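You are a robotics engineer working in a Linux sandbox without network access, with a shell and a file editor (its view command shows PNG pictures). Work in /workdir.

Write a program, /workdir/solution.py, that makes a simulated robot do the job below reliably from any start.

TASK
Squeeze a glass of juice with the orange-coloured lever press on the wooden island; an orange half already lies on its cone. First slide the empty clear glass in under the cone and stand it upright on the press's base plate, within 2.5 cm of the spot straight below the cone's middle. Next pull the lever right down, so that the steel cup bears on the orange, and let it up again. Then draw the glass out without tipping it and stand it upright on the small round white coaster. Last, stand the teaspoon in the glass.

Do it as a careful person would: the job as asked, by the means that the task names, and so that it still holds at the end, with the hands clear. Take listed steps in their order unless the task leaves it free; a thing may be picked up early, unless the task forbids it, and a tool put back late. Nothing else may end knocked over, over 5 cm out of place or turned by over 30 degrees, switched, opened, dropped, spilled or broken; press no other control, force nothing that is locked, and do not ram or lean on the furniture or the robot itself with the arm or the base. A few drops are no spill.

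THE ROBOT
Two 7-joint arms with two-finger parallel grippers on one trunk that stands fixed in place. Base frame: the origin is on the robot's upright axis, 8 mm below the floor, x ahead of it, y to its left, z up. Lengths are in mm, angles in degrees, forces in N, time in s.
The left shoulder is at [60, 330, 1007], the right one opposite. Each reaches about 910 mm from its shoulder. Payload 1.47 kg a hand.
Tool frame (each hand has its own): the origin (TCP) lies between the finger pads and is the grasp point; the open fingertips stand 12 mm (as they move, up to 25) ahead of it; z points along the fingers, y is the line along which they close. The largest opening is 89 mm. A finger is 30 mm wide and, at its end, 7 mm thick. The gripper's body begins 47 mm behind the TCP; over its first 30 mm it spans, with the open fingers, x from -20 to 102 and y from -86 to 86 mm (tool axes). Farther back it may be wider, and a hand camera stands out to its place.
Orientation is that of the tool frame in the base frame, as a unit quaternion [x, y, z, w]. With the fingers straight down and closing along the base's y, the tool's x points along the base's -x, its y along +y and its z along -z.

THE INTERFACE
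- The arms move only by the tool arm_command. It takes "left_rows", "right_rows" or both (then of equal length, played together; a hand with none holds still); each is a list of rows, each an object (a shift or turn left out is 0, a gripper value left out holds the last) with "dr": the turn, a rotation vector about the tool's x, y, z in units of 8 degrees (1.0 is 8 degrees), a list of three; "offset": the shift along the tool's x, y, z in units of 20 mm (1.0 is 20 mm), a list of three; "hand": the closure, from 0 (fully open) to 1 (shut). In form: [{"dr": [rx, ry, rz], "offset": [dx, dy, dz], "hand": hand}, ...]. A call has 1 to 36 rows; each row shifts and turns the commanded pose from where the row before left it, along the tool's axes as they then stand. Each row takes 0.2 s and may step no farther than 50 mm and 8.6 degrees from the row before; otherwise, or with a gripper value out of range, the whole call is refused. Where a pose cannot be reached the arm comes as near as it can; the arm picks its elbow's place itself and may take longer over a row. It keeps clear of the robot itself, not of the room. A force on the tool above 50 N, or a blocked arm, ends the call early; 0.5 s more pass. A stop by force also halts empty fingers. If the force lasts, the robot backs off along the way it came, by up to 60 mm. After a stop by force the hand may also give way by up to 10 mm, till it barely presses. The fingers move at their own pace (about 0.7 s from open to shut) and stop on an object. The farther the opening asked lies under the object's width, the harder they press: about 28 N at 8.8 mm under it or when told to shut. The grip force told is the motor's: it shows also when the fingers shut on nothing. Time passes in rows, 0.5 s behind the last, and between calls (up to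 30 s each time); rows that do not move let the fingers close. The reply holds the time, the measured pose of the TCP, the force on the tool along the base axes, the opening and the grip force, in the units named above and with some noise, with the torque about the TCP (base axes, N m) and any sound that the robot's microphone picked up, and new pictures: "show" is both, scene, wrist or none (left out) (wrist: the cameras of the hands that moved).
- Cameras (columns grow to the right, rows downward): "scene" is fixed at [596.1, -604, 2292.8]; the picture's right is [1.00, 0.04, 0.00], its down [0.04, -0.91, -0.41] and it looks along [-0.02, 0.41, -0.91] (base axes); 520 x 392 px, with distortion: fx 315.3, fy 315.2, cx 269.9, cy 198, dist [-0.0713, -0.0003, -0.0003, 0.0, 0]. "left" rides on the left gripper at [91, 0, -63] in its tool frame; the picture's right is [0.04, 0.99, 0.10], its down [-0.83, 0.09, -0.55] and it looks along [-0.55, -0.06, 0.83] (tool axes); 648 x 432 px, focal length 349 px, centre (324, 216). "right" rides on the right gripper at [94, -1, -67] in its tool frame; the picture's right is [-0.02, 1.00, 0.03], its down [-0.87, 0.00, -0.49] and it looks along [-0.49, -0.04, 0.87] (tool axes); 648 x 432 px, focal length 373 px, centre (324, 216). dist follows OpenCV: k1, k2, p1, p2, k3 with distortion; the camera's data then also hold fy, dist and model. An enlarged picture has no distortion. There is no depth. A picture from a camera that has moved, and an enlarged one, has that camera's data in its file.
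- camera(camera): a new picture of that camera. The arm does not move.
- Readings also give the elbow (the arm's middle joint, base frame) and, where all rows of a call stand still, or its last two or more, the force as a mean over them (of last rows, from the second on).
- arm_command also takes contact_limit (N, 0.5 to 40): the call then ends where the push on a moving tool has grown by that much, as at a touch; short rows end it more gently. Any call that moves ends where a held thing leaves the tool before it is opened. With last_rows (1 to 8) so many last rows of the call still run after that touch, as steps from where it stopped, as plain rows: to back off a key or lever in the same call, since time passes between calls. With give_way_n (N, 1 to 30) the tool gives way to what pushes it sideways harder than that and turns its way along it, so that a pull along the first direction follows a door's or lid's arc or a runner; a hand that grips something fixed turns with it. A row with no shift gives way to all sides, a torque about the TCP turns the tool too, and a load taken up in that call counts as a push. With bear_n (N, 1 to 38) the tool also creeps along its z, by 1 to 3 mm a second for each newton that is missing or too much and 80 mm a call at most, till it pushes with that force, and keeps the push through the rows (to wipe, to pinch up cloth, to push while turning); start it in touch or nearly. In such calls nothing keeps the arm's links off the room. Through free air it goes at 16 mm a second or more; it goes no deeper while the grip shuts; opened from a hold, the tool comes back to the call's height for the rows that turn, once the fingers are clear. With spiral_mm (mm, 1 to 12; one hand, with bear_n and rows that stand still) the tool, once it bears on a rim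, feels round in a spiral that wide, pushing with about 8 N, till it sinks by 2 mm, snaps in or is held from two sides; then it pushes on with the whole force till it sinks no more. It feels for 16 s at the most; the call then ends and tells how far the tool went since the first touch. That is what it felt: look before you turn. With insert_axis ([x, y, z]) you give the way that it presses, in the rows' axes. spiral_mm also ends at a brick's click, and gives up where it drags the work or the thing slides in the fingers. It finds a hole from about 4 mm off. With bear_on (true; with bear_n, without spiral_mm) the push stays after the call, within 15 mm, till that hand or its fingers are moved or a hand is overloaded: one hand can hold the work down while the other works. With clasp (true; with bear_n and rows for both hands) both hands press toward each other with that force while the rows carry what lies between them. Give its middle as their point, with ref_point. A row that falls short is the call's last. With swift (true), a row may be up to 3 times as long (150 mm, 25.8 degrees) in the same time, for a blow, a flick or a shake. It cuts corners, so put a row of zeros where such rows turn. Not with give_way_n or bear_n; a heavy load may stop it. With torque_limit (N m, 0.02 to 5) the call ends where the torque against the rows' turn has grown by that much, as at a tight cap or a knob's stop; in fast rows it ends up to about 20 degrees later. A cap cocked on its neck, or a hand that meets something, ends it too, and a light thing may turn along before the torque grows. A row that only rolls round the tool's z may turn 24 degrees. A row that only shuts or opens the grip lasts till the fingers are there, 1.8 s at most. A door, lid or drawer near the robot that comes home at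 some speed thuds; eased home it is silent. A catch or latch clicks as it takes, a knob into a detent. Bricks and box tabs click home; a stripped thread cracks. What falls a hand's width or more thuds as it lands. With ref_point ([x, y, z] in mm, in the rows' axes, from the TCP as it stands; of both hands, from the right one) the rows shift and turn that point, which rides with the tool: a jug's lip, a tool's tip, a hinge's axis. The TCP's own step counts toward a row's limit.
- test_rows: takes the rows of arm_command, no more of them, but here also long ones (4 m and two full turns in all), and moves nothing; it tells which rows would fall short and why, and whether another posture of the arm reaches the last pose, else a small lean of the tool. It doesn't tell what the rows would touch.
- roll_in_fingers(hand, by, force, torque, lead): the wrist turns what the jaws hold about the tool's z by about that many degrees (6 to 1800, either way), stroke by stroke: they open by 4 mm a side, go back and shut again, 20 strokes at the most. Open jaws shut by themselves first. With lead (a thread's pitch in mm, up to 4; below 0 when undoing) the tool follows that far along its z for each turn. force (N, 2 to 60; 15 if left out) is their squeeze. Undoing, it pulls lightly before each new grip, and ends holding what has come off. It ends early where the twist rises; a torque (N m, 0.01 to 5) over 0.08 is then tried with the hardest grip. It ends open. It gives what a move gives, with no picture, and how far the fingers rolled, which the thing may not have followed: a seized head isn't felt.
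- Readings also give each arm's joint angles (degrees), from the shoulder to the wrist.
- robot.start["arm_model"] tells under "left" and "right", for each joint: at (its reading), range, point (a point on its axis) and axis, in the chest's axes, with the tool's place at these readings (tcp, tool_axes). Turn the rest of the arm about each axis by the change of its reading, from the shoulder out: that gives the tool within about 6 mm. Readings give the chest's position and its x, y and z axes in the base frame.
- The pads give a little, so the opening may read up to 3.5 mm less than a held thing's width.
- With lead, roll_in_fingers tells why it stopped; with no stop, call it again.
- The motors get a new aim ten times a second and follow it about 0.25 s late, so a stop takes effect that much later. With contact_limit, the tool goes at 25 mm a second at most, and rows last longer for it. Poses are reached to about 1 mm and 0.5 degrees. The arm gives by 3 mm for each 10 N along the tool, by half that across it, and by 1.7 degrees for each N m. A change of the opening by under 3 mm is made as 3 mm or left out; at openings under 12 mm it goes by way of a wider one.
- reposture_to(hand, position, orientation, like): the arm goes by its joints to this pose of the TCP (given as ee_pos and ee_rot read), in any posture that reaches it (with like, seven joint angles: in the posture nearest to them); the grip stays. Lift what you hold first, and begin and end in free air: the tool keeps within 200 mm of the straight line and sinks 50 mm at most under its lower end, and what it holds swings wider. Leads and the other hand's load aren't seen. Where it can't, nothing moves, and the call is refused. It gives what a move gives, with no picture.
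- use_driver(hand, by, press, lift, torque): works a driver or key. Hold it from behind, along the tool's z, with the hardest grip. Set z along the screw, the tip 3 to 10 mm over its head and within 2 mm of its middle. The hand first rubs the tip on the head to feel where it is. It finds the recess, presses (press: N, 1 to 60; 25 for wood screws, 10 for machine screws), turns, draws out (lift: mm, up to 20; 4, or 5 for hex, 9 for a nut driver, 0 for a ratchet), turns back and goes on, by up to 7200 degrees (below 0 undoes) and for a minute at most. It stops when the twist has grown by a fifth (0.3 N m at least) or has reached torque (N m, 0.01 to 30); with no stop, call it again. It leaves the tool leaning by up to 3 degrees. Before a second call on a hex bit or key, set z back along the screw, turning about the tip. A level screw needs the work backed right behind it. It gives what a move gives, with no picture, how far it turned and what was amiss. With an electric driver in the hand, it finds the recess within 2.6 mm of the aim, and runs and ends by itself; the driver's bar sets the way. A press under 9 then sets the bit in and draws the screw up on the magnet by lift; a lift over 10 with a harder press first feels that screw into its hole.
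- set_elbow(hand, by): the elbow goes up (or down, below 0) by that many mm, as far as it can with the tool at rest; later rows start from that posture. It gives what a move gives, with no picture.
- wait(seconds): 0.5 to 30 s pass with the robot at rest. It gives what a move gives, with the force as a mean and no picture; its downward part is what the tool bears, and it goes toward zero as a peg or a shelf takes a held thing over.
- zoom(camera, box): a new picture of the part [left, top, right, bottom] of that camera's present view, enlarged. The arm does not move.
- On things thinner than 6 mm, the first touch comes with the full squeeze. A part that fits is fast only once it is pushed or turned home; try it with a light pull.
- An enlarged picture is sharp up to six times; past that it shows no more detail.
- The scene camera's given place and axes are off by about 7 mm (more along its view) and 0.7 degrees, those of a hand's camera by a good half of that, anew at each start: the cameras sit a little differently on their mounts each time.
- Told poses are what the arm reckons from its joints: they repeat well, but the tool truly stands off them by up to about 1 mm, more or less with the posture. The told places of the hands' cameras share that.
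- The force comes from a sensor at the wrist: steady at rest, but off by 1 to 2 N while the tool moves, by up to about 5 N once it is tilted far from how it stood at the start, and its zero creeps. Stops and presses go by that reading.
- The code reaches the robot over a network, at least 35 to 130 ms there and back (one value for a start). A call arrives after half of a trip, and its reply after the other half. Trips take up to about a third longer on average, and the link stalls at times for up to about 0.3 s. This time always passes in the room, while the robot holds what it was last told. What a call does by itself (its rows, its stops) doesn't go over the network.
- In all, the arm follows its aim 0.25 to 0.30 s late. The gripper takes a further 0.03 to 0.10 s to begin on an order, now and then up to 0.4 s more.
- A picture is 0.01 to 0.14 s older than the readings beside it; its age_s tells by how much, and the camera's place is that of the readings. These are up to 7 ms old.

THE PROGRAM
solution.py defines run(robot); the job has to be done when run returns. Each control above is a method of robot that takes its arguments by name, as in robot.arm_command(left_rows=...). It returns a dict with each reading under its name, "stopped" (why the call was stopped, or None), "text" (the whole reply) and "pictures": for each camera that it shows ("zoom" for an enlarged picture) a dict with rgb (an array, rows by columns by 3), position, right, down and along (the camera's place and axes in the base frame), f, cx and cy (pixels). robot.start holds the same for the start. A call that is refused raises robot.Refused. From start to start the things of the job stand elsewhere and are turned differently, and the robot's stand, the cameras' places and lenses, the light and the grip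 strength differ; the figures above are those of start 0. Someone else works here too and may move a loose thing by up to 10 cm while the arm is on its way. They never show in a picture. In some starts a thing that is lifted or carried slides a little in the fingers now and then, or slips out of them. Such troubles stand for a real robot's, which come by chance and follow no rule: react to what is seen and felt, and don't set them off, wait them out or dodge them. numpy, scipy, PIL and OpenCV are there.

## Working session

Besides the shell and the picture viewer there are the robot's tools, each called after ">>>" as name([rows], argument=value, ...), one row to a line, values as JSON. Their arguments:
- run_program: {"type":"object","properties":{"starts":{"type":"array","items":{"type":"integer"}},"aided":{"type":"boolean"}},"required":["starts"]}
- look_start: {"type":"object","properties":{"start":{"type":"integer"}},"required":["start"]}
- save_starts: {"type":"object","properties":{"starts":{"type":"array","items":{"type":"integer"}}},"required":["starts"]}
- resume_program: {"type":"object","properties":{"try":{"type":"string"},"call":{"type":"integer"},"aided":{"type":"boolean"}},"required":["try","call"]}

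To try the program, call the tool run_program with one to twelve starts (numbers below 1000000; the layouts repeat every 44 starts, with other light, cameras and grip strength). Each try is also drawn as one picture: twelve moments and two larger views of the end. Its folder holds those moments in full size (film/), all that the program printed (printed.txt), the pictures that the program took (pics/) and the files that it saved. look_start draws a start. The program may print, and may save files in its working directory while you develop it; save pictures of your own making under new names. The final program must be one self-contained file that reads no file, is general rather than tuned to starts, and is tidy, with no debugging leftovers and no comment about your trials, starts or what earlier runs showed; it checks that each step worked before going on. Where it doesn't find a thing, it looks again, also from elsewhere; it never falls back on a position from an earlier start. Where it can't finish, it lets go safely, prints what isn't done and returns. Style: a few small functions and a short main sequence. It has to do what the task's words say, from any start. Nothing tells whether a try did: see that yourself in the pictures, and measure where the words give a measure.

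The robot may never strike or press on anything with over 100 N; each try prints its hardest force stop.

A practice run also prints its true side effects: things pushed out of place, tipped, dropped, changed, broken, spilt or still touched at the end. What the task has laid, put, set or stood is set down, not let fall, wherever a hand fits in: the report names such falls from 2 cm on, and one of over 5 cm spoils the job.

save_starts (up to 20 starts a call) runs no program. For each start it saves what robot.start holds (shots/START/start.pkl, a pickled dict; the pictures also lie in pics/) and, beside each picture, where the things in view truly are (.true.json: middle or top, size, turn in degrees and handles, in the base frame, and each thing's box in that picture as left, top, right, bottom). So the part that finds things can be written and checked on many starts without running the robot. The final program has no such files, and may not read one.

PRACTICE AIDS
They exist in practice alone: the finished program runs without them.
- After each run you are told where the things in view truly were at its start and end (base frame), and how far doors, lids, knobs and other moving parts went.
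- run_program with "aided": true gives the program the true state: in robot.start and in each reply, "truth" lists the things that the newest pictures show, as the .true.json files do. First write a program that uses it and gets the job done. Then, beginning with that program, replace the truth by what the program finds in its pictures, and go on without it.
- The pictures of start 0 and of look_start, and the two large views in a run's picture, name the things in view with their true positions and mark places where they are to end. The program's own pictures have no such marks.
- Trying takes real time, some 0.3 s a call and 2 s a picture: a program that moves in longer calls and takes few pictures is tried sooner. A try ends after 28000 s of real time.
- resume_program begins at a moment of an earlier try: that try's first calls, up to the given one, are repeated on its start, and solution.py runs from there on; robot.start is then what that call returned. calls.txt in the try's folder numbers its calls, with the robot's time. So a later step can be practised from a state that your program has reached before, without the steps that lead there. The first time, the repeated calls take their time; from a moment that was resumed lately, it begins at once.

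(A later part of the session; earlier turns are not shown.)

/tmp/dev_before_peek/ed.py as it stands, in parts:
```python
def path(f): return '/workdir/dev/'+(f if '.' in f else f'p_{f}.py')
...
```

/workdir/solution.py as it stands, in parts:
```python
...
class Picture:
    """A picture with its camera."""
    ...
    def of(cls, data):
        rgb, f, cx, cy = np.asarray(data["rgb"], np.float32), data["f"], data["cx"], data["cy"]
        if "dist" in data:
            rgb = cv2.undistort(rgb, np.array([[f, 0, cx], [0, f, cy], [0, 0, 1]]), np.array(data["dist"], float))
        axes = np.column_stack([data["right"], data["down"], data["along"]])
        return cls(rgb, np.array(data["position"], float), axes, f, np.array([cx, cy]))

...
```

```bash
cd /workdir && cat dev/p_cell.py
```

```text
# ---------------------------------------------------------------- the workplace

class Cell:
    """The robot and what it knows of the table and the things on it."""

    def __init__(self, robot):
        self.robot, readings = robot, dict(robot.start)
        self.arms = [Arm(robot, name, readings) for name in ("left", "right")]
        self.scene, self.scene_errors, self.close_ups = Picture.of(readings["pictures"]["scene"]), {}, []
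        self.table, self.measured = USUAL_TABLE_HEIGHT, set()
        self.press = self.edge = self.clutter = self.glass = self.coaster = self.spoon = self.spoon_length = None
        self.blind_spot, self.second_looks, self.not_table = None, [], []
        self.squeezed = self.spoon_taken = self.spoon_in_glass = False

    @property
    def spot(self):
        """The spot on the press's plate below the cone."""
        return self.press[:3, 3] + PLATE_TOP * UP

    @property
    def places(self):
        """The places on the table that the maps are made of."""
        return raster(self.table * UP, MAP_RADIUS, MAP_PITCH)

    def shoulder_near(self, point):
        return min((arm.shoulder for arm in self.arms), key=lambda shoulder: apart(shoulder, point))

    def depth(self, points):
        """How far points lie behind the table's near edge."""
        return (points - self.edge[:3, 3]) @ self.edge[:3, 0]

    def to_plate(self, points):
        return to_plate(((points - self.spot) @ self.press[:3, :3])[..., :2])

    def to_clutter(self, points):
        """How far points are, seen from above, from the things that have no part in the job."""
        if self.clutter is None:
            return np.zeros(points.shape[:-1])
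        cells = np.clip((points[..., :2] + MAP_RADIUS) / MAP_PITCH + 0.5, 0, len(self.clutter) - 1).astype(int)
        return self.clutter[cells[..., 1], cells[..., 0]]

    def to_spoon(self, points):
        return to_rod(points, *placed(self.spoon, [[-55, 0, 0], [55, 0, 0]])) - 12

    def ground(self, point):
        """Where a thing would stand below this point: on the plate, the coaster or the table."""
        on_coaster = self.coaster is not None and apart(point, self.coaster) < 50
        return at_height(point, self.table + (PLATE_TOP if self.to_plate(point) < 0 else COASTER_TOP * on_coaster))

    def is_level(self, point):
        """Whether the glass would stand squarely below this point."""
        foot = at_height(point, self.table)
        edges = [self.to_plate(foot), apart(foot, self.coaster) - COASTER.extent, self.to_spoon(foot)]
        return np.abs(edges).min() > 35 and self.depth(foot) > 50

    def open_table(self, middle, radius, pitch, room):
        """The spots on the table round a point that have this much room round them."""
        spots = raster(at_height(middle, self.table), radius, pitch).reshape(-1, 3)
        gaps = [self.to_clutter(spots), self.to_plate(spots), self.to_spoon(spots),
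                apart(spots, self.glass) - 35, apart(spots, self.coaster) - 52]
        gaps += [apart(spots, place) - 100 for place in self.not_table]
        return spots[(np.min(gaps, axis=0) > room) & (self.depth(spots) > 85)]

    def free_spots(self, wish, room, count=5):
        """Some spots with this much room round them, those nearest to the wished one first."""
        spots, chosen = self.open_table(wish, 500, 15.0, room), []
        while len(spots) and len(chosen) < count:
            chosen.append(spots[np.argmin(apart(spots, wish))])
            spots = spots[apart(spots, chosen[-1]) > 60]
        return chosen

    def hand_picture(self, arm):
        picture = Picture.of(self.robot.camera(camera=arm.name)["pictures"][arm.name])
        return replace(picture, eye=picture.eye + arm.pose[:3, :3] @ arm.camera_error)

    def go_and_look(self, target, distance, heading=None):
        """A picture of a place from a hand that goes there, or None where no hand gets a view of it."""
        for farther in (0, 100, 250):
            move = plan(self, view_motion(self, target, distance + farther, heading))
            if move:
                move.arm.go(*move.way, step=48)
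                return self.hand_picture(move.arm)
        return None

    def from_hand(self, kind, near, radius=MOVED, heading=None):
        """Look for a thing near a point with a hand's camera, and park again."""
        from_front = None if heading is None else heading + 90
        picture = self.go_and_look(near + 20 * UP, kind.extent + 1.85 * radius, from_front)
        self.park()
        return picture and best_sighting(picture, kind, near, radius, heading)

    def scene_error(self, point):
        """The shift of the scene camera that puts it right at the measured place nearest to this point."""
        known = self.scene_errors.values()
        return min(known, key=lambda pair: apart(pair[0], point))[1] if known else np.zeros(3)

    def close_up(self, middle, radius, height=90.0):
        """An enlarged scene picture of the surroundings of a point; the whole picture if the point is outside."""
        pixels = self.scene.pixels(middle + np.vstack([ring(radius, 0.0), ring(radius, height)]))
        box = np.clip([pixels.min(axis=0) - 5, pixels.max(axis=0) + 5], 0, self.scene.size).astype(int)
        if (box[1] - box[0]).min() < 20:
            return self.scene
        picture = Picture.of(self.robot.zoom(camera="scene", box=box.ravel().tolist())["pictures"]["zoom"])
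        return replace(picture, eye=picture.eye + self.scene_error(middle))

    def from_scene(self, kind, near, radius=MOVED, heading=None, trust=1.0):
        """Look for a thing near a point in an enlarged scene picture; what the press would hide doesn't count."""
        height = PRESS_HEIGHT if kind is PRESS else 90.0
        found = best_sighting(self.close_up(near, radius + kind.extent, height), kind, near, radius, heading, trust)
        return None if found and kind is not PRESS and self.behind_press(found.place + kind.top) else found

    def behind_press(self, point):
        return sight_gap(self, point, self.scene.eye) < 5

    def confirmed(self, kind, candidates):
        """The best of the most promising candidates at a closer look, or None."""
        found, tried = [], []
        for candidate in sorted(candidates, key=lambda sighting: -sighting.score):
            if candidate.score > 0.12 and len(tried) < 3 and all(apart(candidate.place, p) > 60 for p in tried):
                tried.append(candidate.place)
                found.append(self.from_scene(kind, candidate.place, 50.0))
        return max(filter(None, found), key=lambda sighting: sighting.score, default=None)

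    def patches(self):
        """The middles of patches that cover the table within reach."""
        middles = placed(self.edge, [[x, y, self.table] for x in (130, 370) for y in range(-960, 961, 240)])
        return [m for m in middles if apart(m, self.shoulder_near(m)) < 950]

    def scan(self, kind):
        """Look for a thing all over the table with the scene camera."""
        self.close_ups = self.close_ups or [(middle, self.close_up(middle, 220.0)) for middle in self.patches()]
        return self.confirmed(kind, [sighting for middle, picture in self.close_ups for sighting in
                                     sightings(picture, kind, middle, 175.0, where=lambda p: self.depth(p) > 5)])

    def find_again(self, kind, near):
        """Look for a thing round where it was, from the scene or else from a hand."""
        return near is not None and (self.from_scene(kind, near) or self.from_hand(kind, near))

    def search(self, kind, near):
        """Find a thing where it was, or anywhere from the scene, or from the hands, beginning behind the press."""
        shadow = seen_at(self.scene.eye, self.spot + 230 * UP, self.table)
        found = self.find_again(kind, near) or self.scan(kind)
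        for middle in sorted([shadow] + self.patches(), key=lambda m: apart(m, shadow)):
            found = found or self.from_hand(kind, middle, 210.0)
        if not found:
            raise Trouble(f"the {kind.name} is nowhere to be seen")
        return found

    def place_press(self, sighting):
        self.press = sighting.pose @ pose_of(at_height(-PLATE_MIDDLE, 0.0), np.eye(3))

    def watch_press(self):
        """See whether the press still stands where it did, and follow it if it doesn't."""
        known = self.press @ pose_of(at_height(PLATE_MIDDLE, 0.0), np.eye(3))
        found = self.from_scene(PRESS, known[:3, 3], heading=heading_of(known[:3, 0]), trust=1.5)
        if found and PRESS.shift(known, found.pose) > 22:
            note("PRESS MOVED", found.place - known[:3, 3])  #DEV
            self.place_press(found)
            self.measured.discard("press")

    def watch_coaster(self):
        found = self.from_scene(COASTER, at_height(self.coaster, self.table))
        if found:
            self.coaster = found.place + COASTER.top

    def renew_scene(self):
        """Park the arms and take a new scene picture."""
        self.park()
        scene = Picture.of(self.robot.camera(camera="scene")["pictures"]["scene"])
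        self.scene = replace(scene, eye=scene.eye + self.scene_error(0 * UP if self.press is None else self.spot))
        self.close_ups = []

    def find_press(self):
        """Find the press in the scene picture, or in a new one without the arms, or else from the hands."""
        def in_scene():
            return self.confirmed(PRESS, sightings(self.scene, PRESS, at_height([600, 0], self.table), 800.0, count=25))

        found = in_scene()
        if not found:
            self.renew_scene()
            found = in_scene()
        for y in (-300, 300):
            found = found or self.from_hand(PRESS, at_height([600, y], self.table), 400.0)
        if not found:
            raise Trouble("the press is nowhere to be seen")
        self.place_press(found)

    def find_glass(self):
        """Under the cone the tray hides the glass, so there it is enough that it doesn't show beside it."""
        hidden = self.glass is not None and apart(self.glass, self.spot) < 70
        found = self.from_scene(GLASS, self.glass) if hidden else self.search(GLASS, self.glass)
        if found and (not hidden or apart(found.place, self.glass) > 15):
            self.glass = self.ground(found.place)

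    def find_coaster(self):
        near = None if self.coaster is None else at_height(self.coaster, self.table)
        laden = near is not None and apart(near, self.glass) < 100 and self.find_again(LADEN_COASTER, near)
        self.coaster = (laden or self.search(COASTER, near)).place + COASTER.top

    def spoon_shows_in_glass(self):
        if not self.behind_press(self.glass + JUICE_LEVEL * UP):
            if spoon_in_juice(self.close_up(self.glass, MOVED), self.glass):
                return True
            if not self.spoon_in_glass:
                return False
        picture = self.go_and_look(self.glass + JUICE_LEVEL * UP, 300.0)
        self.park()
        return bool(picture) and spoon_in_juice(picture, self.glass)

    def find_spoon(self):
        """The spoon is in the glass if it shows there, and either was put there or, once taken, lies nowhere else."""
        shows = self.spoon_taken and self.spoon_shows_in_glass()
        self.spoon_in_glass = shows and (self.spoon_in_glass or not self.scan(SPOON))
        if not self.spoon_in_glass:
            self.place_spoon(self.search(SPOON, None if self.spoon is None else self.ground(self.spoon[:3, 3])))

    def park(self):
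        """Take the arms to the robot's sides, out of the scene camera's way."""
        for arm in self.arms:
            arm.open_to(OPEN)
            if norm((arm.pose - arm.tool(arm.parked))[:3, 3]) < 20:
                continue
            cost, _, way = best_way(self, arm, park_motion, np.zeros((1, 8)), arm.parked[None], 300)
            move = None if np.isfinite(cost) else plan(self, park_motion, [arm])
            if np.isfinite(cost) or move:
                arm.move(*(move.way if move else way), step=48)
            note("park", arm.name, "%.1f" % cost, (arm.joints - arm.parked).round())  #DEV

    def judge(self, picture, on_wood):
        """A picture's verdict on each place; TAKEN means by a thing that has no part in the job."""
        view, depths = picture.from_above(self.table * UP, MAP_RADIUS, MAP_PITCH), self.depth(self.places)
        seen = ndimage.binary_erosion(np.isfinite(view.rgb[..., 0]), np.ones((13, 13)))
        verdict = np.select([bare_wood(view, on_wood) | (depths < 25), seen], [FREE, TAKEN], OUTSIDE)
        doubtful = (verdict == TAKEN) & (depths < 650)
        points = self.places[doubtful]
        rays = (points - picture.eye) / norm(points - picture.eye)[:, None]
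        hidden = sight_gap(self, points, picture.eye, ["clutter"]) < 25
        for arm in self.arms:
            centres, radii = arm.balls(arm.joints)
            for centre, radius in zip(centres - picture.eye, radii):
                hidden |= (rays @ centre > radius) & (norm(np.cross(rays, centre)) < radius + 0.04 * norm(centre))
        own = np.minimum(room_distance(self, points, ["clutter"]), self.to_spoon(points)) < 25
        verdict[doubtful] = np.select([own, hidden], [FREE, HIDDEN], TAKEN)
        return verdict

    def map_clutter(self):
        """Map what has no part in the job, and find the widest place within reach that no camera has seen."""
        first, places = self.judge(self.scene, before_press(self.press)), self.places
        verdict = np.where(first > HIDDEN, first, np.max([first, *self.second_looks], axis=0))
        taken = (verdict == TAKEN) | (first == OUTSIDE) & (verdict != FREE) & (self.depth(places) > 150)
        blobs, _ = ndimage.label(ndimage.binary_opening(ndimage.binary_closing(taken), iterations=2))
        taken = (blobs > 0) & (np.bincount(blobs.ravel())[blobs] > 60)
        self.clutter = MAP_PITCH * ndimage.distance_transform_edt(~taken)
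        in_reach = np.any([apart(places, arm.shoulder) < 900 for arm in self.arms], axis=0)
        blind = MAP_PITCH * ndimage.distance_transform_edt((verdict == HIDDEN) & in_reach & (self.clutter > 30))
        self.blind_spot = places.reshape(-1, 3)[np.argmax(blind)] if blind.max() > 22 else None
        draw_map(self, verdict, taken)  #DEV

    def survey(self):
        """With the arms out of the way, see where everything is."""
        if self.press is None:
            self.find_press()
        self.renew_scene()
        self.watch_press()
        view = self.scene.from_above(self.table * UP, MAP_RADIUS, MAP_PITCH)
        self.edge = table_edge(view, self.places, self.press)
        self.find_glass()
        self.find_coaster()
        self.find_spoon()
        self.map_clutter()

    def place_spoon(self, sighting):
        self.spoon, self.spoon_length = sighting.pose, sighting.size * np.ptp(SPOON.outline[:, 0])
```

```bash
cd /workdir && cat dev/p_see.py dev/p_head.py; ls runs/036_start147 runs/036_start147/pics | head -80; head -40 runs/036_start147/calls.txt
```

```text
# ---------------------------------------------------------------- finding things

@dataclass
class Kind:
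    """How a thing looks: its outline seen from above, how far its side reaches down from that, and its colours."""
    name: str
    outline: np.ndarray
    side: float
    turns: bool
    likeness: Callable = None
    least_score: float = 0.0
    size_leeway: float = 0.09

    @property
    def extent(self):
        return norm(self.outline[:, :2]).max()

    @property
    def top(self):
        """The way up from the thing's place to its outline."""
        return self.outline[0, 2] * UP

    def shift(self, before, after):
        """How far the outline has moved at the most between two poses."""
        return norm(placed(after - before, self.outline)).max()

    def strokes(self, pose, size, eye):
        """The pieces of the silhouette that the thing shows to this eye."""
        corners = placed(pose, self.outline * np.asarray(size)[..., None, None])
        following = np.roll(corners, -1, axis=-2)
        facing = np.cross(eye - corners, following - corners)[..., 2] > 0
        return np.stack([corners, following], axis=-2) - self.side * facing[..., None, None] * UP

    def chances(self, view, pose, size):
        """How well the thing fits a view from above, when shifted from its middle to each pixel."""
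        strokes = self.strokes(pose, size, view.eye)
        fit = view.matches(view.edges, strokes.mean(axis=1), view.directions(strokes))
        if self is SPOON:
            weights = np.repeat([[1.0], [-1.0]], len(SPOON_INSIDE), axis=0)
            fit += view.matches(view.greyness, placed(pose, np.vstack([SPOON_INSIDE, SPOON_OUTSIDE])), weights)
        return fit


@dataclass
class Sighting:
    pose: np.ndarray
    size: float
    score: float

    @property
    def place(self):
        return self.pose[:3, 3]


def ring(radius, z, first=0.0, last=360.0, count=72):
    angles = np.radians(np.linspace(first, last, count, endpoint=False))
    return at_height(radius * np.column_stack([np.cos(angles), np.sin(angles)]), z)


def evenly(corners, count=120):
    """Points at equal steps round a closed line."""
    closed = np.vstack([corners, corners[:1]])
    run = np.concatenate([[0], np.cumsum(norm(np.diff(closed, axis=0)))])
    return np.column_stack([np.interp(np.linspace(0, run[-1], count, endpoint=False), run, c) for c in closed.T])


def ramp(value, none, full):
    return float(np.nan_to_num(np.clip((value - none) / (full - none), 0, 1)))


def tints(view, pose, points):
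    """The logarithms of the colours at those of these points of a thing that are in view."""
    light = np.log(view.read(placed(pose, points)) + 10)
    seen = np.isfinite(light).all(axis=-1)
    return light[seen] if seen.any() else np.zeros((1, 3))


def like_press(view, pose, size):
    """A bright red plate, with a round tray above it and a black grip high up."""
    plate, wood = tints(view, pose, PRESS.outline * [0.8, 0.85, 1]), tints(view, pose, PRESS.outline * [1.35, 1.25, 0])
    red = ramp(np.percentile(plate[:, 0] - plate[:, 1], 80), 0.25, 0.55)
    bright = ramp(np.median(plate[:, 0]) - np.percentile(wood[:, 0], 70), -0.7, -0.3)
    tray = view.support(TRAY.strokes(pose, 1.0, view.eye) + raster(np.zeros(3), 6, 2).reshape(-1, 1, 1, 3)).max()
    grip = tints(view, pose, placed(lever_frame(0), np.linspace(170 * UP, 240 * UP, 8)) - at_height(PLATE_MIDDLE, 0.0))
    black = ramp(np.median(plate[:, 0]) - np.median(grip.max(axis=1)), 0.4, 1.2)
    return red * bright * (0.5 + tray + 0.4 * black)


def like_glass(view, pose, size):
    """A thin dark rim with much the same colours on both sides."""
    rings = [placed(pose, size * ring(GLASS_RADIUS + r, GLASS_HEIGHT)) for r in np.arange(-4, 4.1, 0.5)]
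    colours = np.log(view.read(np.array(rings)) + 10)
    light = colours.mean(axis=-1)
    depth = np.minimum(light[:5].max(axis=0), light[-5:].max(axis=0)) - light[5:-5].min(axis=0)
    clear = np.mean(norm(colours[0] - colours[-1]) < 0.7)
    return ramp(np.mean(np.clip(np.nan_to_num(depth), 0, 0.5)), 0.05, 0.35) * ramp(clear, -0.15, 0.5)


def like_coaster(view, pose, size):
    """Flat white with a few dark specks, on something darker."""
    inside = tints(view, pose, np.vstack([ring(r, COASTER_TOP, count=3 * r) for r in range(3, 42, 3)]))
    outside, white = tints(view, pose, ring(64, 0.0)), np.median(inside, axis=0)
    plain = np.mean(norm(inside - white) < 0.12)
    return ramp(white[2] - np.median(outside[:, 2]), 0.05, 0.2) * ramp(np.ptp(white), 0.5, 0.3) * ramp(plain, 0.4, 0.7)


def like_laden_coaster(view, pose, size):
    """White round much of its edge, on something darker."""
    edge = tints(view, pose, size * np.vstack([ring(r, COASTER_TOP) for r in (38, 41, 44)]))
    outside, white = tints(view, pose, ring(64, 0.0)), np.median(edge[edge[:, 2] >= np.median(edge[:, 2])], axis=0)
    return ramp(white[2] - np.median(outside[:, 2]), 0.05, 0.2) * ramp(np.ptp(white), 0.5, 0.3)


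def like_spoon(view, pose, size):
    """Grey on plain wood, with a round bowl."""
    metal, around = tints(view, pose, size * SPOON_INSIDE), tints(view, pose, size * SPOON_OUTSIDE * [1.05, 1.3, 1])
    wood = np.median(around, axis=0)
    grey = ramp(wood[0] - wood[2] - np.median(metal[:, 0] - metal[:, 2]), 0.0, 0.12)
    plain = ramp(np.mean(norm(around - wood) < 0.4), 0.3, 0.6)
    bowl = max(view.support(SPOON.strokes(pose, size, view.eye)[:36]), 0)
    return grey * plain * (0.5 + 1.5 * bowl)


PRESS = Kind("press", evenly(np.vstack([
    ring(PLATE_CORNER - 1.5, PLATE_TOP - 1, 90 * i, 90 * i + 100, 10) + at_height(corner, 0.0)
    for i, corner in enumerate((PLATE_HALF - PLATE_CORNER) * [[1, 1], [-1, 1], [-1, -1], [1, -1]])])),
    10.0, True, like_press, 0.28, 0.025)
TRAY = Kind("tray", ring(59, 171.0) - at_height(PLATE_MIDDLE, 0.0), 8.0, False)
GLASS = Kind("glass", ring(GLASS_RADIUS, GLASS_HEIGHT), 0.0, False, like_glass, 0.3)
COASTER = Kind("coaster", ring(50, COASTER_TOP), 2.0, False, like_coaster, 0.4)
LADEN_COASTER = replace(COASTER, likeness=like_laden_coaster, least_score=0.3)
SPOON = Kind("spoon", evenly(np.vstack([ring(np.array([19, 11.7]), 7.0, 18, 351, 37) - [41, 0, 0],
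                                        [[58, -7, 5], [60, -5, 5], [60, 5, 5], [58, 7, 5]]])),
             1.5, True, like_spoon, 0.36)
SPOON_INSIDE = evenly(np.array([[-57, 0, 7], [-42, -9, 7], [-22, -1, 6], [57, -4, 5],
                                [57, 4, 5], [-22, 1, 6], [-42, 9, 7]]))
SPOON_OUTSIDE = evenly(np.array([[-68, -10, 0], [-42, -20, 0], [-12, -11, 0], [68, -13, 0],
                                 [68, 13, 0], [-12, 11, 0], [-42, 20, 0], [-68, 10, 0]]))


def climb(merit, guess, spread, count=60, rounds=8):
    """The values near a guess with the greatest merit, found by ever narrower chance samples, and that merit."""
    for shrink in 0.75 ** np.arange(rounds):
        samples = guess + shrink * np.multiply(spread, RNG.normal(size=(count, len(guess))))
        merits = merit(samples)
        guess = samples[np.argsort(merits)[-5:]].mean(axis=0)
    return guess, merits.max()


def camera_error(picture, tool):
    """How far a hand's camera sits from its told place, in the tool's axes, judged by the open fingers."""
    light = np.sqrt(np.minimum(picture.rgb.max(axis=-1) / 150, 1))
    edge = np.vstack([np.linspace(a, b, 8) * [1, side, 1] for side in (1, -1) for a, b, _ in FINGER_EDGES])
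    outward = np.vstack([np.tile(out, (8, 1)) * [1, side, 1] for side in (1, -1) for _, _, out in FINGER_EDGES])

    def contrast(errors):
        steps = [picture.read(placed(tool, edge + gap * outward - errors[:, None]), light)
                 - picture.read(placed(tool, edge - gap * outward - errors[:, None]), light) for gap in (0.4, 1, 2.5)]
        return np.nan_to_num(steps).mean(axis=(0, 2, 3)) - (norm(errors) / 100) ** 2
    return climb(contrast, np.zeros(3), 4.0, 400, 14)


def top_view(picture, kind, near, radius, detail):
    """The view from above, at the height of a thing's outline, with up to so many pixels to its extent."""
    pitch = max(0.8 * norm(near - picture.eye) / picture.f, kind.extent / detail)
    return picture.from_above(near + kind.top, radius + 1.3 * kind.extent, pitch), pitch


def settle(picture, kind, guess):
    """The sighting near a guess (x, y, z, heading, size) at which the outline fits best."""
    def fit(samples):
        strokes = kind.strokes(pose_of(samples[:, :3], turn(2, samples[:, 3])), samples[:, 4], view.eye)
        return view.support(strokes) * np.clip(2 - np.abs(samples[:, 4] - 1) / kind.size_leeway, 0, 1)

    for detail in (25, 60):
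        view, pitch = top_view(picture, kind, guess[:3], 10.0, detail)
        spread = [pitch, pitch, 0, 60 * kind.turns / detail, 11 * kind.size_leeway / detail]
        guess, score = climb(fit, guess, spread, 50, 7)
    pose = pose_of(guess[:3], turn(2, guess[3]))
    return Sighting(pose, guess[4], score * kind.likeness(picture, pose, guess[4]))


def sightings(picture, kind, near, radius, heading=None, count=6, where=lambda places: True):
    """The best matches of a kind of thing that stands at the height of a point and within radius of it."""
    view, pitch = top_view(picture, kind, near, radius, 25)
    if kind.turns:
        shapes = [(h, 1.0) for h in (range(0, 360, 5) if heading is None else heading + np.arange(-30, 31, 5))]
    else:
        shapes = [(0.0, size) for size in (0.95, 1.0, 1.05)]
    maps = np.array([kind.chances(view, pose_of(near, turn(2, h)), size) for h, size in shapes])
    places = raster(near, radius + 1.3 * kind.extent, pitch)
    best, found = np.where((norm(places - near) < radius) & where(places), maps.max(axis=0), 0), []
    for _ in range(count):
        row, column = np.unravel_index(np.argmax(best), best.shape)
        if best[row, column] < 0.15:
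            break
        h, size = shapes[np.argmax(maps[:, row, column])]
        flips = (0, 180) if kind.turns and heading is None else (0,)
        found += [settle(picture, kind, np.array([*places[row, column], h + flip, size])) for flip in flips]
        best[norm(places - places[row, column]) < (0.6 * kind.extent if heading is None else 9)] = 0
    return found


def best_sighting(picture, kind, near, radius, heading=None, trust=1.0):
    """The best match near a point if it is good enough, else None. One right at the point counts trust times."""
    def merit(sighting):
        return sighting.score * (1 + (trust - 1) * ramp(apart(sighting.place, near), 10, 4))

    unmoved = settle(picture, kind, np.array([*near, heading or 0.0, 1.0]))
    best = max([unmoved] + sightings(picture, kind, near, radius, heading), key=merit)
    note("      see", kind.name, "hand" if norm(picture.eye - near) < 700 else "scene", *([best.place, "off", (best.place - near)[:2], "h %.1f size %.3f score %.2f" % (heading_of(best.pose[:3, 0]), best.size, best.score)] if best else [None]))  #DEV
    return best if merit(best) > kind.least_score else None


def hangs_low(picture, tool, width):
    """Whether the dark line of the rim shows a held glass of this width well below its place in the fingers."""
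    light = np.log(cv2.GaussianBlur(picture.rgb.max(axis=-1), (0, 0), 1) + 20)
    lines = np.minimum(2 * cv2.morphologyEx(light, cv2.MORPH_BLACKHAT, np.ones((21, 21))), 1)
    foot = pose_of(shifted(tool, GRIP_AHEAD, -GRIP_HEIGHT)[:3, 3], turn(2, heading_of(tool[:3, 2])))
    far_rim = ring(GLASS_RADIUS + 1, GLASS_HEIGHT, -70, 72) * width / 2 / GLASS_RADIUS
    shifts = np.mgrid[-6:7, -2:3, -40:7].reshape(3, -1).T
    fits = np.nan_to_num(picture.read(placed(foot, far_rim + shifts[:, None]), lines)).mean(axis=(1, 2))
    note("      low %.2f" % (fits.max() - fits[shifts[:, 2] >= -8].max()), "fit %.2f" % fits.max(), shifts[np.argmax(fits)])  #DEV
    return fits.max() > fits[shifts[:, 2] >= -8].max() + 0.25


def spoon_in_juice(picture, glass):
    """Whether something grey breaks the orange surface of the juice."""
    points = raster(glass + JUICE_LEVEL * UP, 22, 1.0)
    red, _, blue = np.moveaxis(picture.read(points), -1, 0)
    warmth, inside = (red - blue) / (red + blue + 20), apart(points, glass) < 21
    return ndimage.binary_opening(inside & (warmth < 0.6 * np.percentile(warmth[inside], 75))).sum() > 90


def before_press(press):
    """Points on the table round the press's front."""
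    return placed(press, np.vstack([ring(r, 0.0, 200, 400, 40) for r in (160, 200, 240, 280)]))


def bare_wood(view, on_wood):
    """Where a view from above is smooth and of the colour that most of these points have."""
    tint = cv2.GaussianBlur(np.log(view.rgb + 0.3 * view.rgb.mean(axis=-1, keepdims=True) + 10), (0, 0), 0.7)
    samples = view.read(on_wood, tint)
    wood = samples[np.argmax((norm(samples[:, None] - samples) < 0.12).sum(axis=1))]
    light, contrast = (tint - wood).mean(axis=-1), cv2.morphologyEx(tint, cv2.MORPH_GRADIENT, np.ones((4, 4)))
    hue, leeway = tint - wood - light[..., None], 0.1 + 0.3 * (wood[0] - wood[2])
    bare = (norm(hue) < leeway) & (light > -0.9)
    bare &= (contrast < 0.13 + 2 * np.nanmedian(contrast[bare], axis=0)).all(axis=-1)
    nearby = cv2.GaussianBlur(np.dstack([np.nan_to_num(hue), bare]) * bare[..., None], (0, 0), 14)
    return bare & (norm(hue - nearby[..., :3] / (nearby[..., 3:] + 1e-6)) < 0.35 * leeway)


def table_edge(view, places, press):
    """A pose on the table's near edge, x inward: the longest line between robot and press with wood behind it."""
    off_deck = (np.abs(seen_at(view.eye, places, DECK_CORNER[2])) > DECK_CORNER + 40).any(axis=-1)
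    strong = (norm(view.edges) > 0.3) & (norm(places - press[:3, 3]) < 1000) & off_deck
    points, edges, lines = places[strong], view.edges[strong], []
    wood = bare_wood(view, before_press(press)).astype(float)
    for heading in np.arange(-75, 75, 0.5):
        inward, depths = turn(2, heading)[:, 0], np.arange(180, 900, 8)
        behind = sum(ndimage.map_coordinates(wood, view.pixels(points + depth * inward).T[::-1], order=0)
                     for depth in (25, 50, 90))
        votes, _ = np.histogram(points @ inward, depths, weights=-behind * (edges @ turn(2, 2 * heading)[:2, 0]))
        votes[(depths[1:] < DECK_CORNER @ np.abs(inward)) | (depths[1:] > press[:3, 3] @ inward - 70)] = 0
        lines.append((votes.max(), heading, depths[np.argmax(votes)] + 4))
    _, heading, depth = max(lines)
    return pose_of(depth * turn(2, heading)[:, 0], turn(2, heading))
"""Squeeze a glass of juice with the lever press, stand it on the coaster and put the teaspoon in."""
from dataclasses import dataclass, replace
from functools import cached_property
from typing import Callable

import cv2
import numpy as np
from scipy import ndimage
from scipy.spatial.transform import Rotation

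UP = np.array([0.0, 0.0, 1.0])
RNG = np.random.default_rng(0)

# The arm's links (mm), each in the frame of the joint before it.
UPPER_ARM = np.array([52.5, 0.0, 293.0])
FOREARM = np.array([-77.5, 0.0, 342.5])
WRIST = np.array([-76.0, 0.0, 246.7])
HALF_TURN = np.diag([-1.0, -1.0, 1.0])
# Balls (x, y, z, radius) that cover a shut finger with its knuckle, the rest of the hand, and the arm.
FINGER_BALLS = np.array([[0, 3, 6, 15], [0, 9, -20, 17], [0, 24, -40, 19]], float)
HAND_BALLS = np.array([[0, 46, -70, 19], [0, -46, -70, 19], [0, 26, -70, 26], [0, -26, -70, 26],
                       [0, 20, -112, 33], [0, -20, -112, 33], [90, 0, -83, 18], [55, 0, -110, 14],
                       [0, 0, -160, 39], [0, 0, -203, 38], [0, 0, -245, 38], [45, 0, -225, 40]], float)
FOREARM_BALLS = np.array([[-77, 45, 342, 44], [-77, -45, 342, 44], [-77, 40, 270, 44], [-77, -40, 270, 44],
                          [-77, 0, 200, 55], [-77, 0, 130, 55], [-45, 0, 60, 75], [0, 0, 0, 85]], float)
UPPER_ARM_BALLS = np.array([[10, 0, 210, 60], [0, 0, 130, 65], [0, 0, 60, 75], [0, 0, 0, 80]], float)
MAST = ([-100.0, 0.0, 700.0], [-70.0, 0.0, 1550.0])
DECK_CORNER = np.array([175.0, 445.0, 735.0])
STRETCHED, PARK_SWING = 36.0, 105.0
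OPEN, PINCH_OPENING, FINGER_TIP = 89.0, 36.0, 24.0
CAMERA_PLACE, CAMERA_DIP = np.array([90.0, 0.0, -65.0]), 30.0
# The silhouette of an open finger in its camera: lines (from, to, outward) in the tool's frame.
FINGER_EDGES = [([16.3, 51, -1], [16.3, 51, 7], [0, 1, 0]), ([16.3, 50, 9], [16.3, 47, 9], [0, 0, 1.4]),
                ([11.3, 44.4, 10], [-8.7, 44.4, 10], [0, -1, 0.5]), ([-14, 44.4, 2], [-14, 44.4, -11], [0, -1, 0])]

# The press, in its own frame: origin on the table below the cone, x along the lever's axle, y to the back.
PLATE_HALF, PLATE_MIDDLE, PLATE_CORNER, PLATE_TOP = np.array([85.0, 125.0]), np.array([0.0, 20.0]), 35.0, 18.0
PIVOT = np.array([32.0, 110.0, 355.0])
LEVER_LENGTH, LEVER_REST, LEVER_FREE, LEVER_TRAVEL = 240.0, 8.4, 68.0, 85.0
LEVER_PUSH, PRESS_HEIGHT = 38.0, 610.0

GLASS_WIDTHS, LEVER_WIDTHS, SPOON_WIDTHS = (50, 74), (20, 36), (4, 20)
USUAL_TABLE_HEIGHT, CLUTTER_HEIGHT = 900.0, 125.0
MAP_RADIUS, MAP_PITCH = 1300.0, 5.0
# What a picture tells of a place on the table; of two verdicts the greater one holds.
OUTSIDE, HIDDEN, TAKEN, FREE = range(4)
MOVED = 135.0
TOO_NEAR = 100.0
ATTEMPTS, RETRIES = 32, 5
COASTER_TOP = 5.5
GLASS_RADIUS, GLASS_HEIGHT, GLASS_FLOOR, JUICE_LEVEL = 31.3, 86.0, 8.0, 26.0
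# The glass is held this far above its foot and ahead of the TCP, and carried just clear of the plate.
GRIP_HEIGHT, GRIP_AHEAD, CARRY_HEIGHT = 58.0, 4.0, PLATE_TOP + 9.0


class Trouble(Exception):
    """A step could not be done."""
runs/036_start147:
calls.txt
film
film.png
pics
printed.txt
solution.py

runs/036_start147/pics:
000_left.json
000_left.png
000_right.json
000_right.png
000_scene.json
000_scene.png
004_scene.json
004_scene.png
007_right.json
007_right.png
009_scene.json
009_scene.png
010_zoom.json
010_zoom.png
011_zoom.json
011_zoom.png
012_zoom.json
012_zoom.png
013_zoom.json
013_zoom.png
014_zoom.json
014_zoom.png
015_zoom.json
015_zoom.png
016_zoom.json
016_zoom.png
017_zoom.json
017_zoom.png
018_zoom.json
018_zoom.png
019_zoom.json
019_zoom.png
020_zoom.json
020_zoom.png
021_zoom.json
021_zoom.png
022_zoom.json
022_zoom.png
023_zoom.json
023_zoom.png
024_zoom.json
024_zoom.png
026_zoom.json
026_zoom.png
027_zoom.json
027_zoom.png
028_zoom.json
028_zoom.png
030_zoom.json
030_zoom.png
031_zoom.json
031_zoom.png
035_left.json
035_left.png
038_scene.json
038_scene.png
039_zoom.json
039_zoom.png
040_zoom.json
040_zoom.png
041_zoom.json
041_zoom.png
042_zoom.json
042_zoom.png
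043_left.json
043_left.png
044_right.json
044_right.png
055_scene.json
055_scene.png
056_zoom.json
1 7.4 s arm_command
2 11.4 s arm_command
3 11.5 s camera
4 18.4 s arm_command
5 18.5 s camera
6 22.6 s arm_command
7 23.6 s camera
8 23.7 s zoom
9 25.1 s zoom
10 25.1 s zoom
11 25.2 s zoom
12 25.3 s zoom
13 25.4 s zoom
14 25.5 s zoom
15 25.5 s zoom
16 25.6 s zoom
17 25.7 s zoom
18 25.8 s zoom
19 25.9 s zoom
20 26.0 s zoom
21 28.4 s zoom
22 30.4 s zoom
23 30.5 s zoom
24 30.7 s zoom
25 42.2 s zoom
26 42.9 s zoom
27 43.7 s zoom
28 53.6 s arm_command
29 54.6 s arm_command
30 54.6 s camera
31 63.5 s arm_command
32 63.5 s camera
33 63.6 s zoom
34 64.9 s zoom
35 65.2 s zoom
36 65.4 s zoom
37 66.6 s camera
38 66.8 s camera
39 71.0 s arm_command
40 72.4 s arm_command
```

```bash
cd /workdir && cat check29.py; cat dev/p_pic.py; cat build.sh; cat mont.py
```

```text
import glob, json, numpy as np, sys
from PIL import Image, ImageDraw
import solution as S
spots={32:(733,-391,920),33:(685,161,925),34:(527,255,923),35:(437,405,910),36:(737,198,926),37:(564,-22,916),38:(736,270,915),39:(525,171,925),40:(685,-401,921),41:(503,680,925),42:(681,-311,918),43:(549,419,912)}
exec(open('dev/data.py').read().split('\n\n')[0]) if 0 else None
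def load(f):
    j=json.load(open(f[:-4]+'.json')); j['rgb']=np.array(Image.open(f).convert('RGB')); return S.Picture.of(j)
tiles=[];ends=[]
for s,p in spots.items():
    p=np.array(p,float); out=[]; pic_best=None
    fs=sorted(glob.glob(f'runs/029_start{s}/pics/*.png'))
    for f in fs:
        if 'left' in f or 'right' in f:
            pic=load(f)
            if S.apart(pic.eye,p)<230 and pic.eye[2]<p[2]+260:
                g=S.best_sighting(pic,S.GLASS,p,60.0)
                if g: out.append(f"{f[-13:-4].split('/')[-1]}:{S.apart(g.place,p):.1f}({g.score:.2f})"); pic_best=f
    print(s,*out)
    im=Image.open(pic_best).convert('RGB').resize((324,216)); ImageDraw.Draw(im).text((4,4),str(s),fill='white'); tiles.append(im)
    im=Image.open(fs[-1]).convert('RGB'); w,h=im.size; im=im.crop((w*.25,h*.22,w*.75,h*.78)).resize((324,324)); ImageDraw.Draw(im).text((4,4),str(s),fill='white'); ends.append(im)
for name,ts in(('pics/m_cone.png',tiles),('pics/m_end.png',ends)):
    w,h=ts[0].size; W=Image.new('RGB',(4*w,3*h))
    for k,t in enumerate(ts): W.paste(t,(w*(k%4),h*(k//4)))
    W.save(name)


# ---------------------------------------------------------------- pictures

@dataclass
class Picture:
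    """A picture with its camera."""
    rgb: np.ndarray
    eye: np.ndarray
    axes: np.ndarray
    f: float
    centre: np.ndarray

    @classmethod
    def of(cls, data):
        rgb, f, cx, cy = np.asarray(data["rgb"], np.float32), data["f"], data["cx"], data["cy"]
        if "dist" in data:
            rgb = cv2.undistort(rgb, np.array([[f, 0, cx], [0, f, cy], [0, 0, 1]]), np.array(data["dist"], float))
        axes = np.column_stack([data["right"], data["down"], data["along"]])
        return cls(rgb, np.array(data["position"], float), axes, f, np.array([cx, cy]))

    @property
    def size(self):
        return np.array(self.rgb.shape[1::-1])

    def pixels(self, points):
        local = (np.asarray(points) - self.eye) @ self.axes
        return self.centre + self.f * local[..., :2] / np.maximum(local[..., 2:], 1.0)

    def shows(self, points):
        pixels = self.pixels(points)
        return ((pixels > 1) & (pixels < self.size - 2)).all(axis=-1)

    def read(self, points, image=None):
        """The colours, or another image's values, where these points appear; NaN outside the picture."""
        pixels = self.pixels(points).astype(np.float32)
        values = cv2.remap(self.rgb if image is None else image, pixels.reshape(len(pixels), -1, 2), None,
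                           cv2.INTER_LINEAR, borderValue=(np.nan,) * 3)
        return values.reshape(pixels.shape[:-1] + (-1,))

    def from_above(self, middle, radius, pitch):
        """The level square round a point, as a camera in the same place sees it when it looks straight down."""
        points = raster(middle, radius, pitch)
        smooth = cv2.GaussianBlur(self.rgb, (0, 0), 0.4 * pitch * self.f / norm(middle - self.eye))
        return Picture(self.read(points, smooth), self.eye, np.diag([1.0, 1.0, -1.0]),
                       (self.eye[2] - middle[2]) / pitch, (self.eye - points[0, 0])[:2] / pitch)

    @cached_property
    def edges(self):
        """Each pixel's edge against the strongest near by, times the cosine and sine of twice its direction."""
        light = cv2.GaussianBlur(np.log(self.rgb + 30), (0, 0), 0.7)
        light -= 0.5 * light.mean(axis=-1, keepdims=True)
        slopes = np.gradient(light, axis=0) - 1j * np.gradient(light, axis=1)
        field = np.nan_to_num((slopes ** 2).sum(axis=-1))
        field = cv2.GaussianBlur(np.dstack([field.real, field.imag, np.abs(field)]).astype(np.float32), (0, 0), 0.7)
        return field[..., :2] / (cv2.dilate(field[..., 2], np.ones((9, 9))) + 0.03 ** 2)[..., None]

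    @cached_property
    def greyness(self):
        """How much greyer each pixel is than those round it, up to 1."""
        warmth = np.log((self.rgb[..., 0] + 10) / (self.rgb[..., 2] + 10))
        ground = cv2.medianBlur(np.clip(100 * np.nan_to_num(warmth), 0, 255).astype(np.uint8), 21) / 100
        return np.nan_to_num(np.clip(5 * (ground - warmth) / (ground + 0.3) - 0.6, 0, 1))[..., None]

    def directions(self, strokes):
        """The cosine and sine of twice the direction in which short strokes appear."""
        run = np.diff(self.pixels(strokes), axis=-2)[..., 0, :]
        angle = 2 * np.arctan2(run[..., 1], run[..., 0])
        return np.stack([np.cos(angle), np.sin(angle)], axis=-1)

    def support(self, strokes):
        """How well these strokes lie on edges, up to 1."""
        edges = np.nan_to_num(self.read(strokes.mean(axis=-2), self.edges))
        return (edges * self.directions(strokes)).sum(axis=-1).mean(axis=-1)

    def matches(self, field, points, weights):
        """The weighted mean of a field at points round the picture's middle, when they are shifted to each pixel."""
        offsets = np.rint(self.pixels(points) - self.size // 2).astype(int)
        half = np.abs(offsets).max()
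        kernel = np.zeros((2 * half + 1, 2 * half + 1, field.shape[2]), np.float32)
        np.add.at(kernel, tuple((offsets + half).T[::-1]), weights / len(points))
        return sum(cv2.filter2D(field[..., i], -1, kernel[..., i], borderType=cv2.BORDER_CONSTANT)
                   for i in range(field.shape[2]))


def raster(middle, radius, pitch):
    steps = pitch * np.arange(-int(radius / pitch), int(radius / pitch) + 1)
    return middle + at_height(np.stack(np.meshgrid(steps, steps), axis=-1), 0.0)
#!/bin/bash
cd /workdir/dev
if [ "$1" = final ]; then cat p_head.py p_geom.py p_arm.py p_plan.py p_motion.py p_pic.py p_see.py p_cell.py p_job.py | grep -v '#DEV' > ../solution.py
else cat p_head.py p_dev.py p_geom.py p_arm.py p_plan.py p_motion.py p_pic.py p_see.py p_cell.py p_job.py > ../solution.py; fi
python3 -m py_compile ../solution.py && wc -l ../solution.py
import sys
from PIL import Image
# mont.py out cols scale files...
out,cols,sc=sys.argv[1],int(sys.argv[2]),float(sys.argv[3])
ims=[Image.open(f).convert('RGB') for f in sys.argv[4:]]
ims=[i.resize((int(i.width*sc),int(i.height*sc)),Image.LANCZOS) for i in ims]
w=max(i.width for i in ims);h=max(i.height for i in ims)
W=Image.new('RGB',(w*cols,h*((len(ims)+cols-1)//cols)))
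for k,i in enumerate(ims): W.paste(i,(w*(k%cols),h*(k//cols)))
W.save(out)
```

```bash
cd /workdir; ls runs/036_start147/pics/*.png | grep -E 'left|right' | xargs -n1 basename | tr '\n' ' '; cat runs/036_start147/printed.txt; cat runs/036_start159/printed.txt
```

```text
000_left.png 000_right.png 007_right.png 035_left.png 043_left.png 044_right.png 063_left.png 074_right.png 076_right.png 079_right.png 082_right.png 085_right.png 088_right.png 090_right.png 092_right.png 094_right.png 097_right.png 099_right.png 102_right.png 104_right.png 107_right.png 109_right.png 111_right.png 113_right.png 115_right.png 119_right.png 121_right.png 123_right.png 125_right.png 130_right.png Trouble: the right hand got no proper grip
Trouble: the right hand got no proper grip
Trouble: the right hand got no proper grip
Trouble: the right hand got no proper grip
Trouble: the right hand got no proper grip
Trouble: the right hand got no proper grip
Not done: squeezing the orange, measuring the coaster's place, standing the glass on the coaster, standing the spoon in the glass
Trouble: the left hand got no proper grip
The job is done.
```

View /workdir/runs/036_start147/film.png

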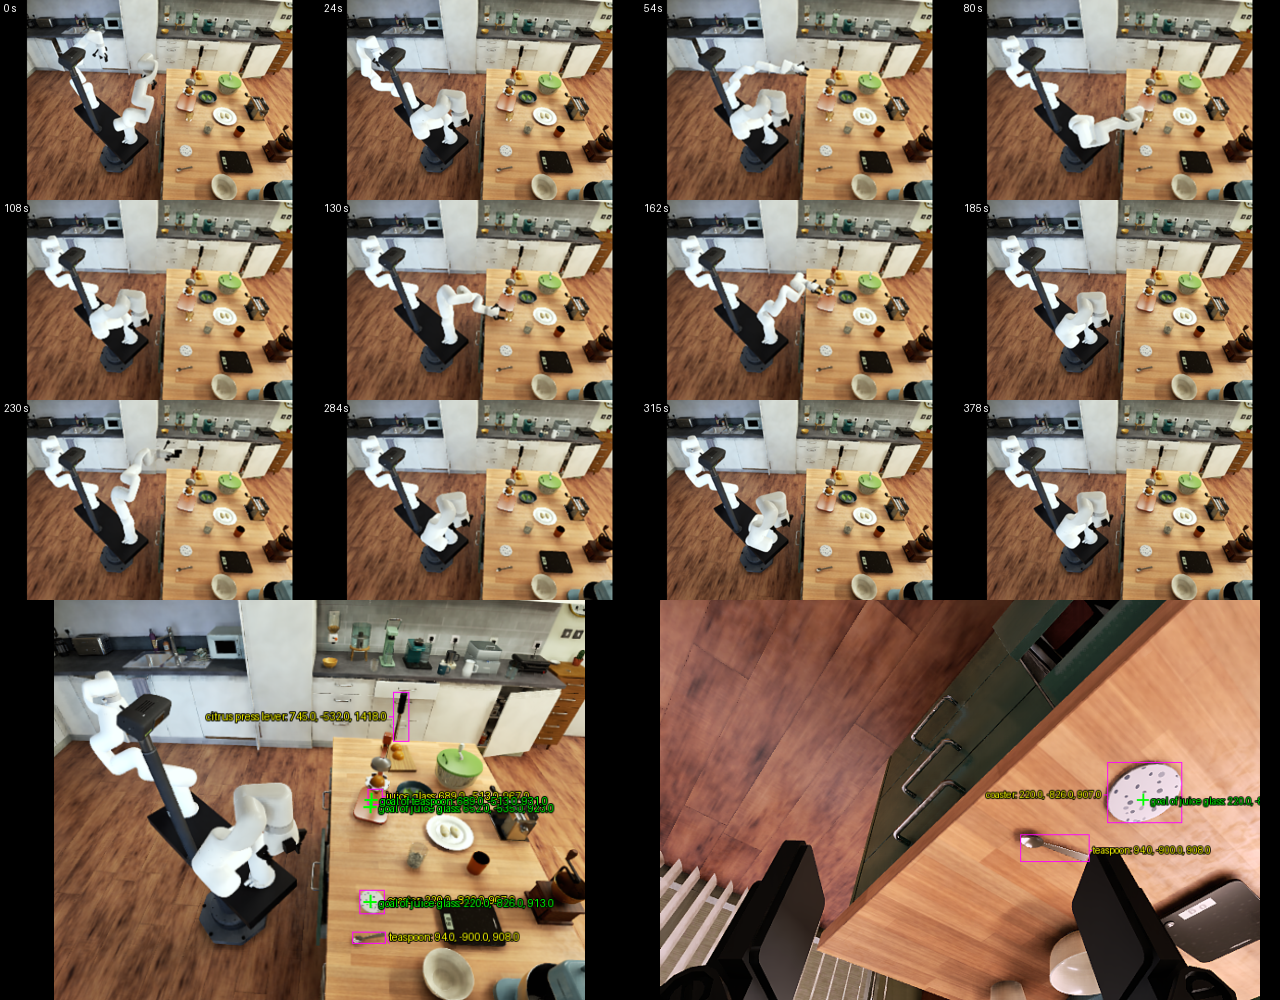

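```bash
cd /workdir && export OMP_NUM_THREADS=1 && cat > /tmp/a.py <<'E'
import glob, json, numpy as np, sys
sys.path.insert(0,'/workdir')
from PIL import Image, ImageDraw
import solution as S
np.set_printoptions(precision=1,suppress=True)
def load(f):
    j=json.load(open(f[:-4]+'.json')); j['rgb']=np.array(Image.open(f).convert('RGB')); return S.Picture.of(j)
print([f.split('/')[-1] for f in sorted(glob.glob('runs/036_start147/pics/0[5-9]*.png'))])
t=json.load(open(glob.glob('shots/15/pics/*scene.true.json')[0])); print(t)
E
python3 /tmp/a.py; python3 mont.py pics/m.png 2 1 runs/036_start147/pics/{063_left,074_right,076_right,079_right}.png
```

```text
['055_scene.png', '056_zoom.png', '057_zoom.png', '058_zoom.png', '059_zoom.png', '060_zoom.png', '063_left.png', '066_scene.png', '067_zoom.png', '068_zoom.png', '069_zoom.png', '070_zoom.png', '074_right.png', '076_right.png', '079_right.png', '082_right.png', '085_right.png', '088_right.png', '090_right.png', '092_right.png', '094_right.png', '097_right.png', '099_right.png']
{'time_s': 0.0, 'things': [{'name': 'juice glass', 'centre': [499.0, -665.0, 949.0], 'size': [67.0, 65.0, 89.0], 'yaw': 47.0, 'tilt': 0, 'foot_top_z': [905.0, 993.0], 'box': [343, 214, 360, 236]}, {'name': 'citrus press cup stand', 'top': [652.0, -535.0, 923.0], 'size': [100.0, 100.0], 'yaw': 112.0}, {'name': 'citrus press lever', 'centre': [745.0, -532.0, 1418.0], 'handles': [[740.0, -534.0, 1460.0]], 'moves': 'turns', 'axis': [0.38, -0.92, 0.0], 'pivot': [754.0, -493.0, 1260.0], 'now': -0.0, 'shut_open': [0.0, 85.0], 'box': [358, 88, 375, 133]}, {'name': 'coaster', 'centre': [220.0, -826.0, 907.0], 'size': [99.0, 99.0, 6.0], 'yaw': 166.0, 'tilt': 0, 'foot_top_z': [905.0, 910.0], 'box': [343, 284, 367, 308]}, {'name': 'teaspoon', 'centre': [94.0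, -900.0, 908.0], 'size': [123.0, 23.0, 8.0], 'yaw': 144.0, 'tilt': 2, 'foot_top_z': [902.0, 914.0], 'box': [343, 325, 372, 339]}, {'name': 'juice glass', 'top': [499.0, -665.0, 913.0], 'size': [39.0, 39.0], 'yaw': 47.0}, {'name': 'citrus press cup', 'centre': [658.0, -533.0, 1197.0], 'moves': 'slides', 'axis': [0.0, 0.0, -1.0], 'now': 0.0, 'shut_open': [0.0, 78.0], 'box': [338, 139, 359, 168]}, {'name': 'orange half', 'centre': [652.0, -535.0, 1095.0], 'size': [74.0, 74.0, 36.0], 'yaw': 42.0, 'tilt': 0, 'foot_top_z': [1077.0, 1113.0], 'box': [337, 168, 352, 181]}]}
```

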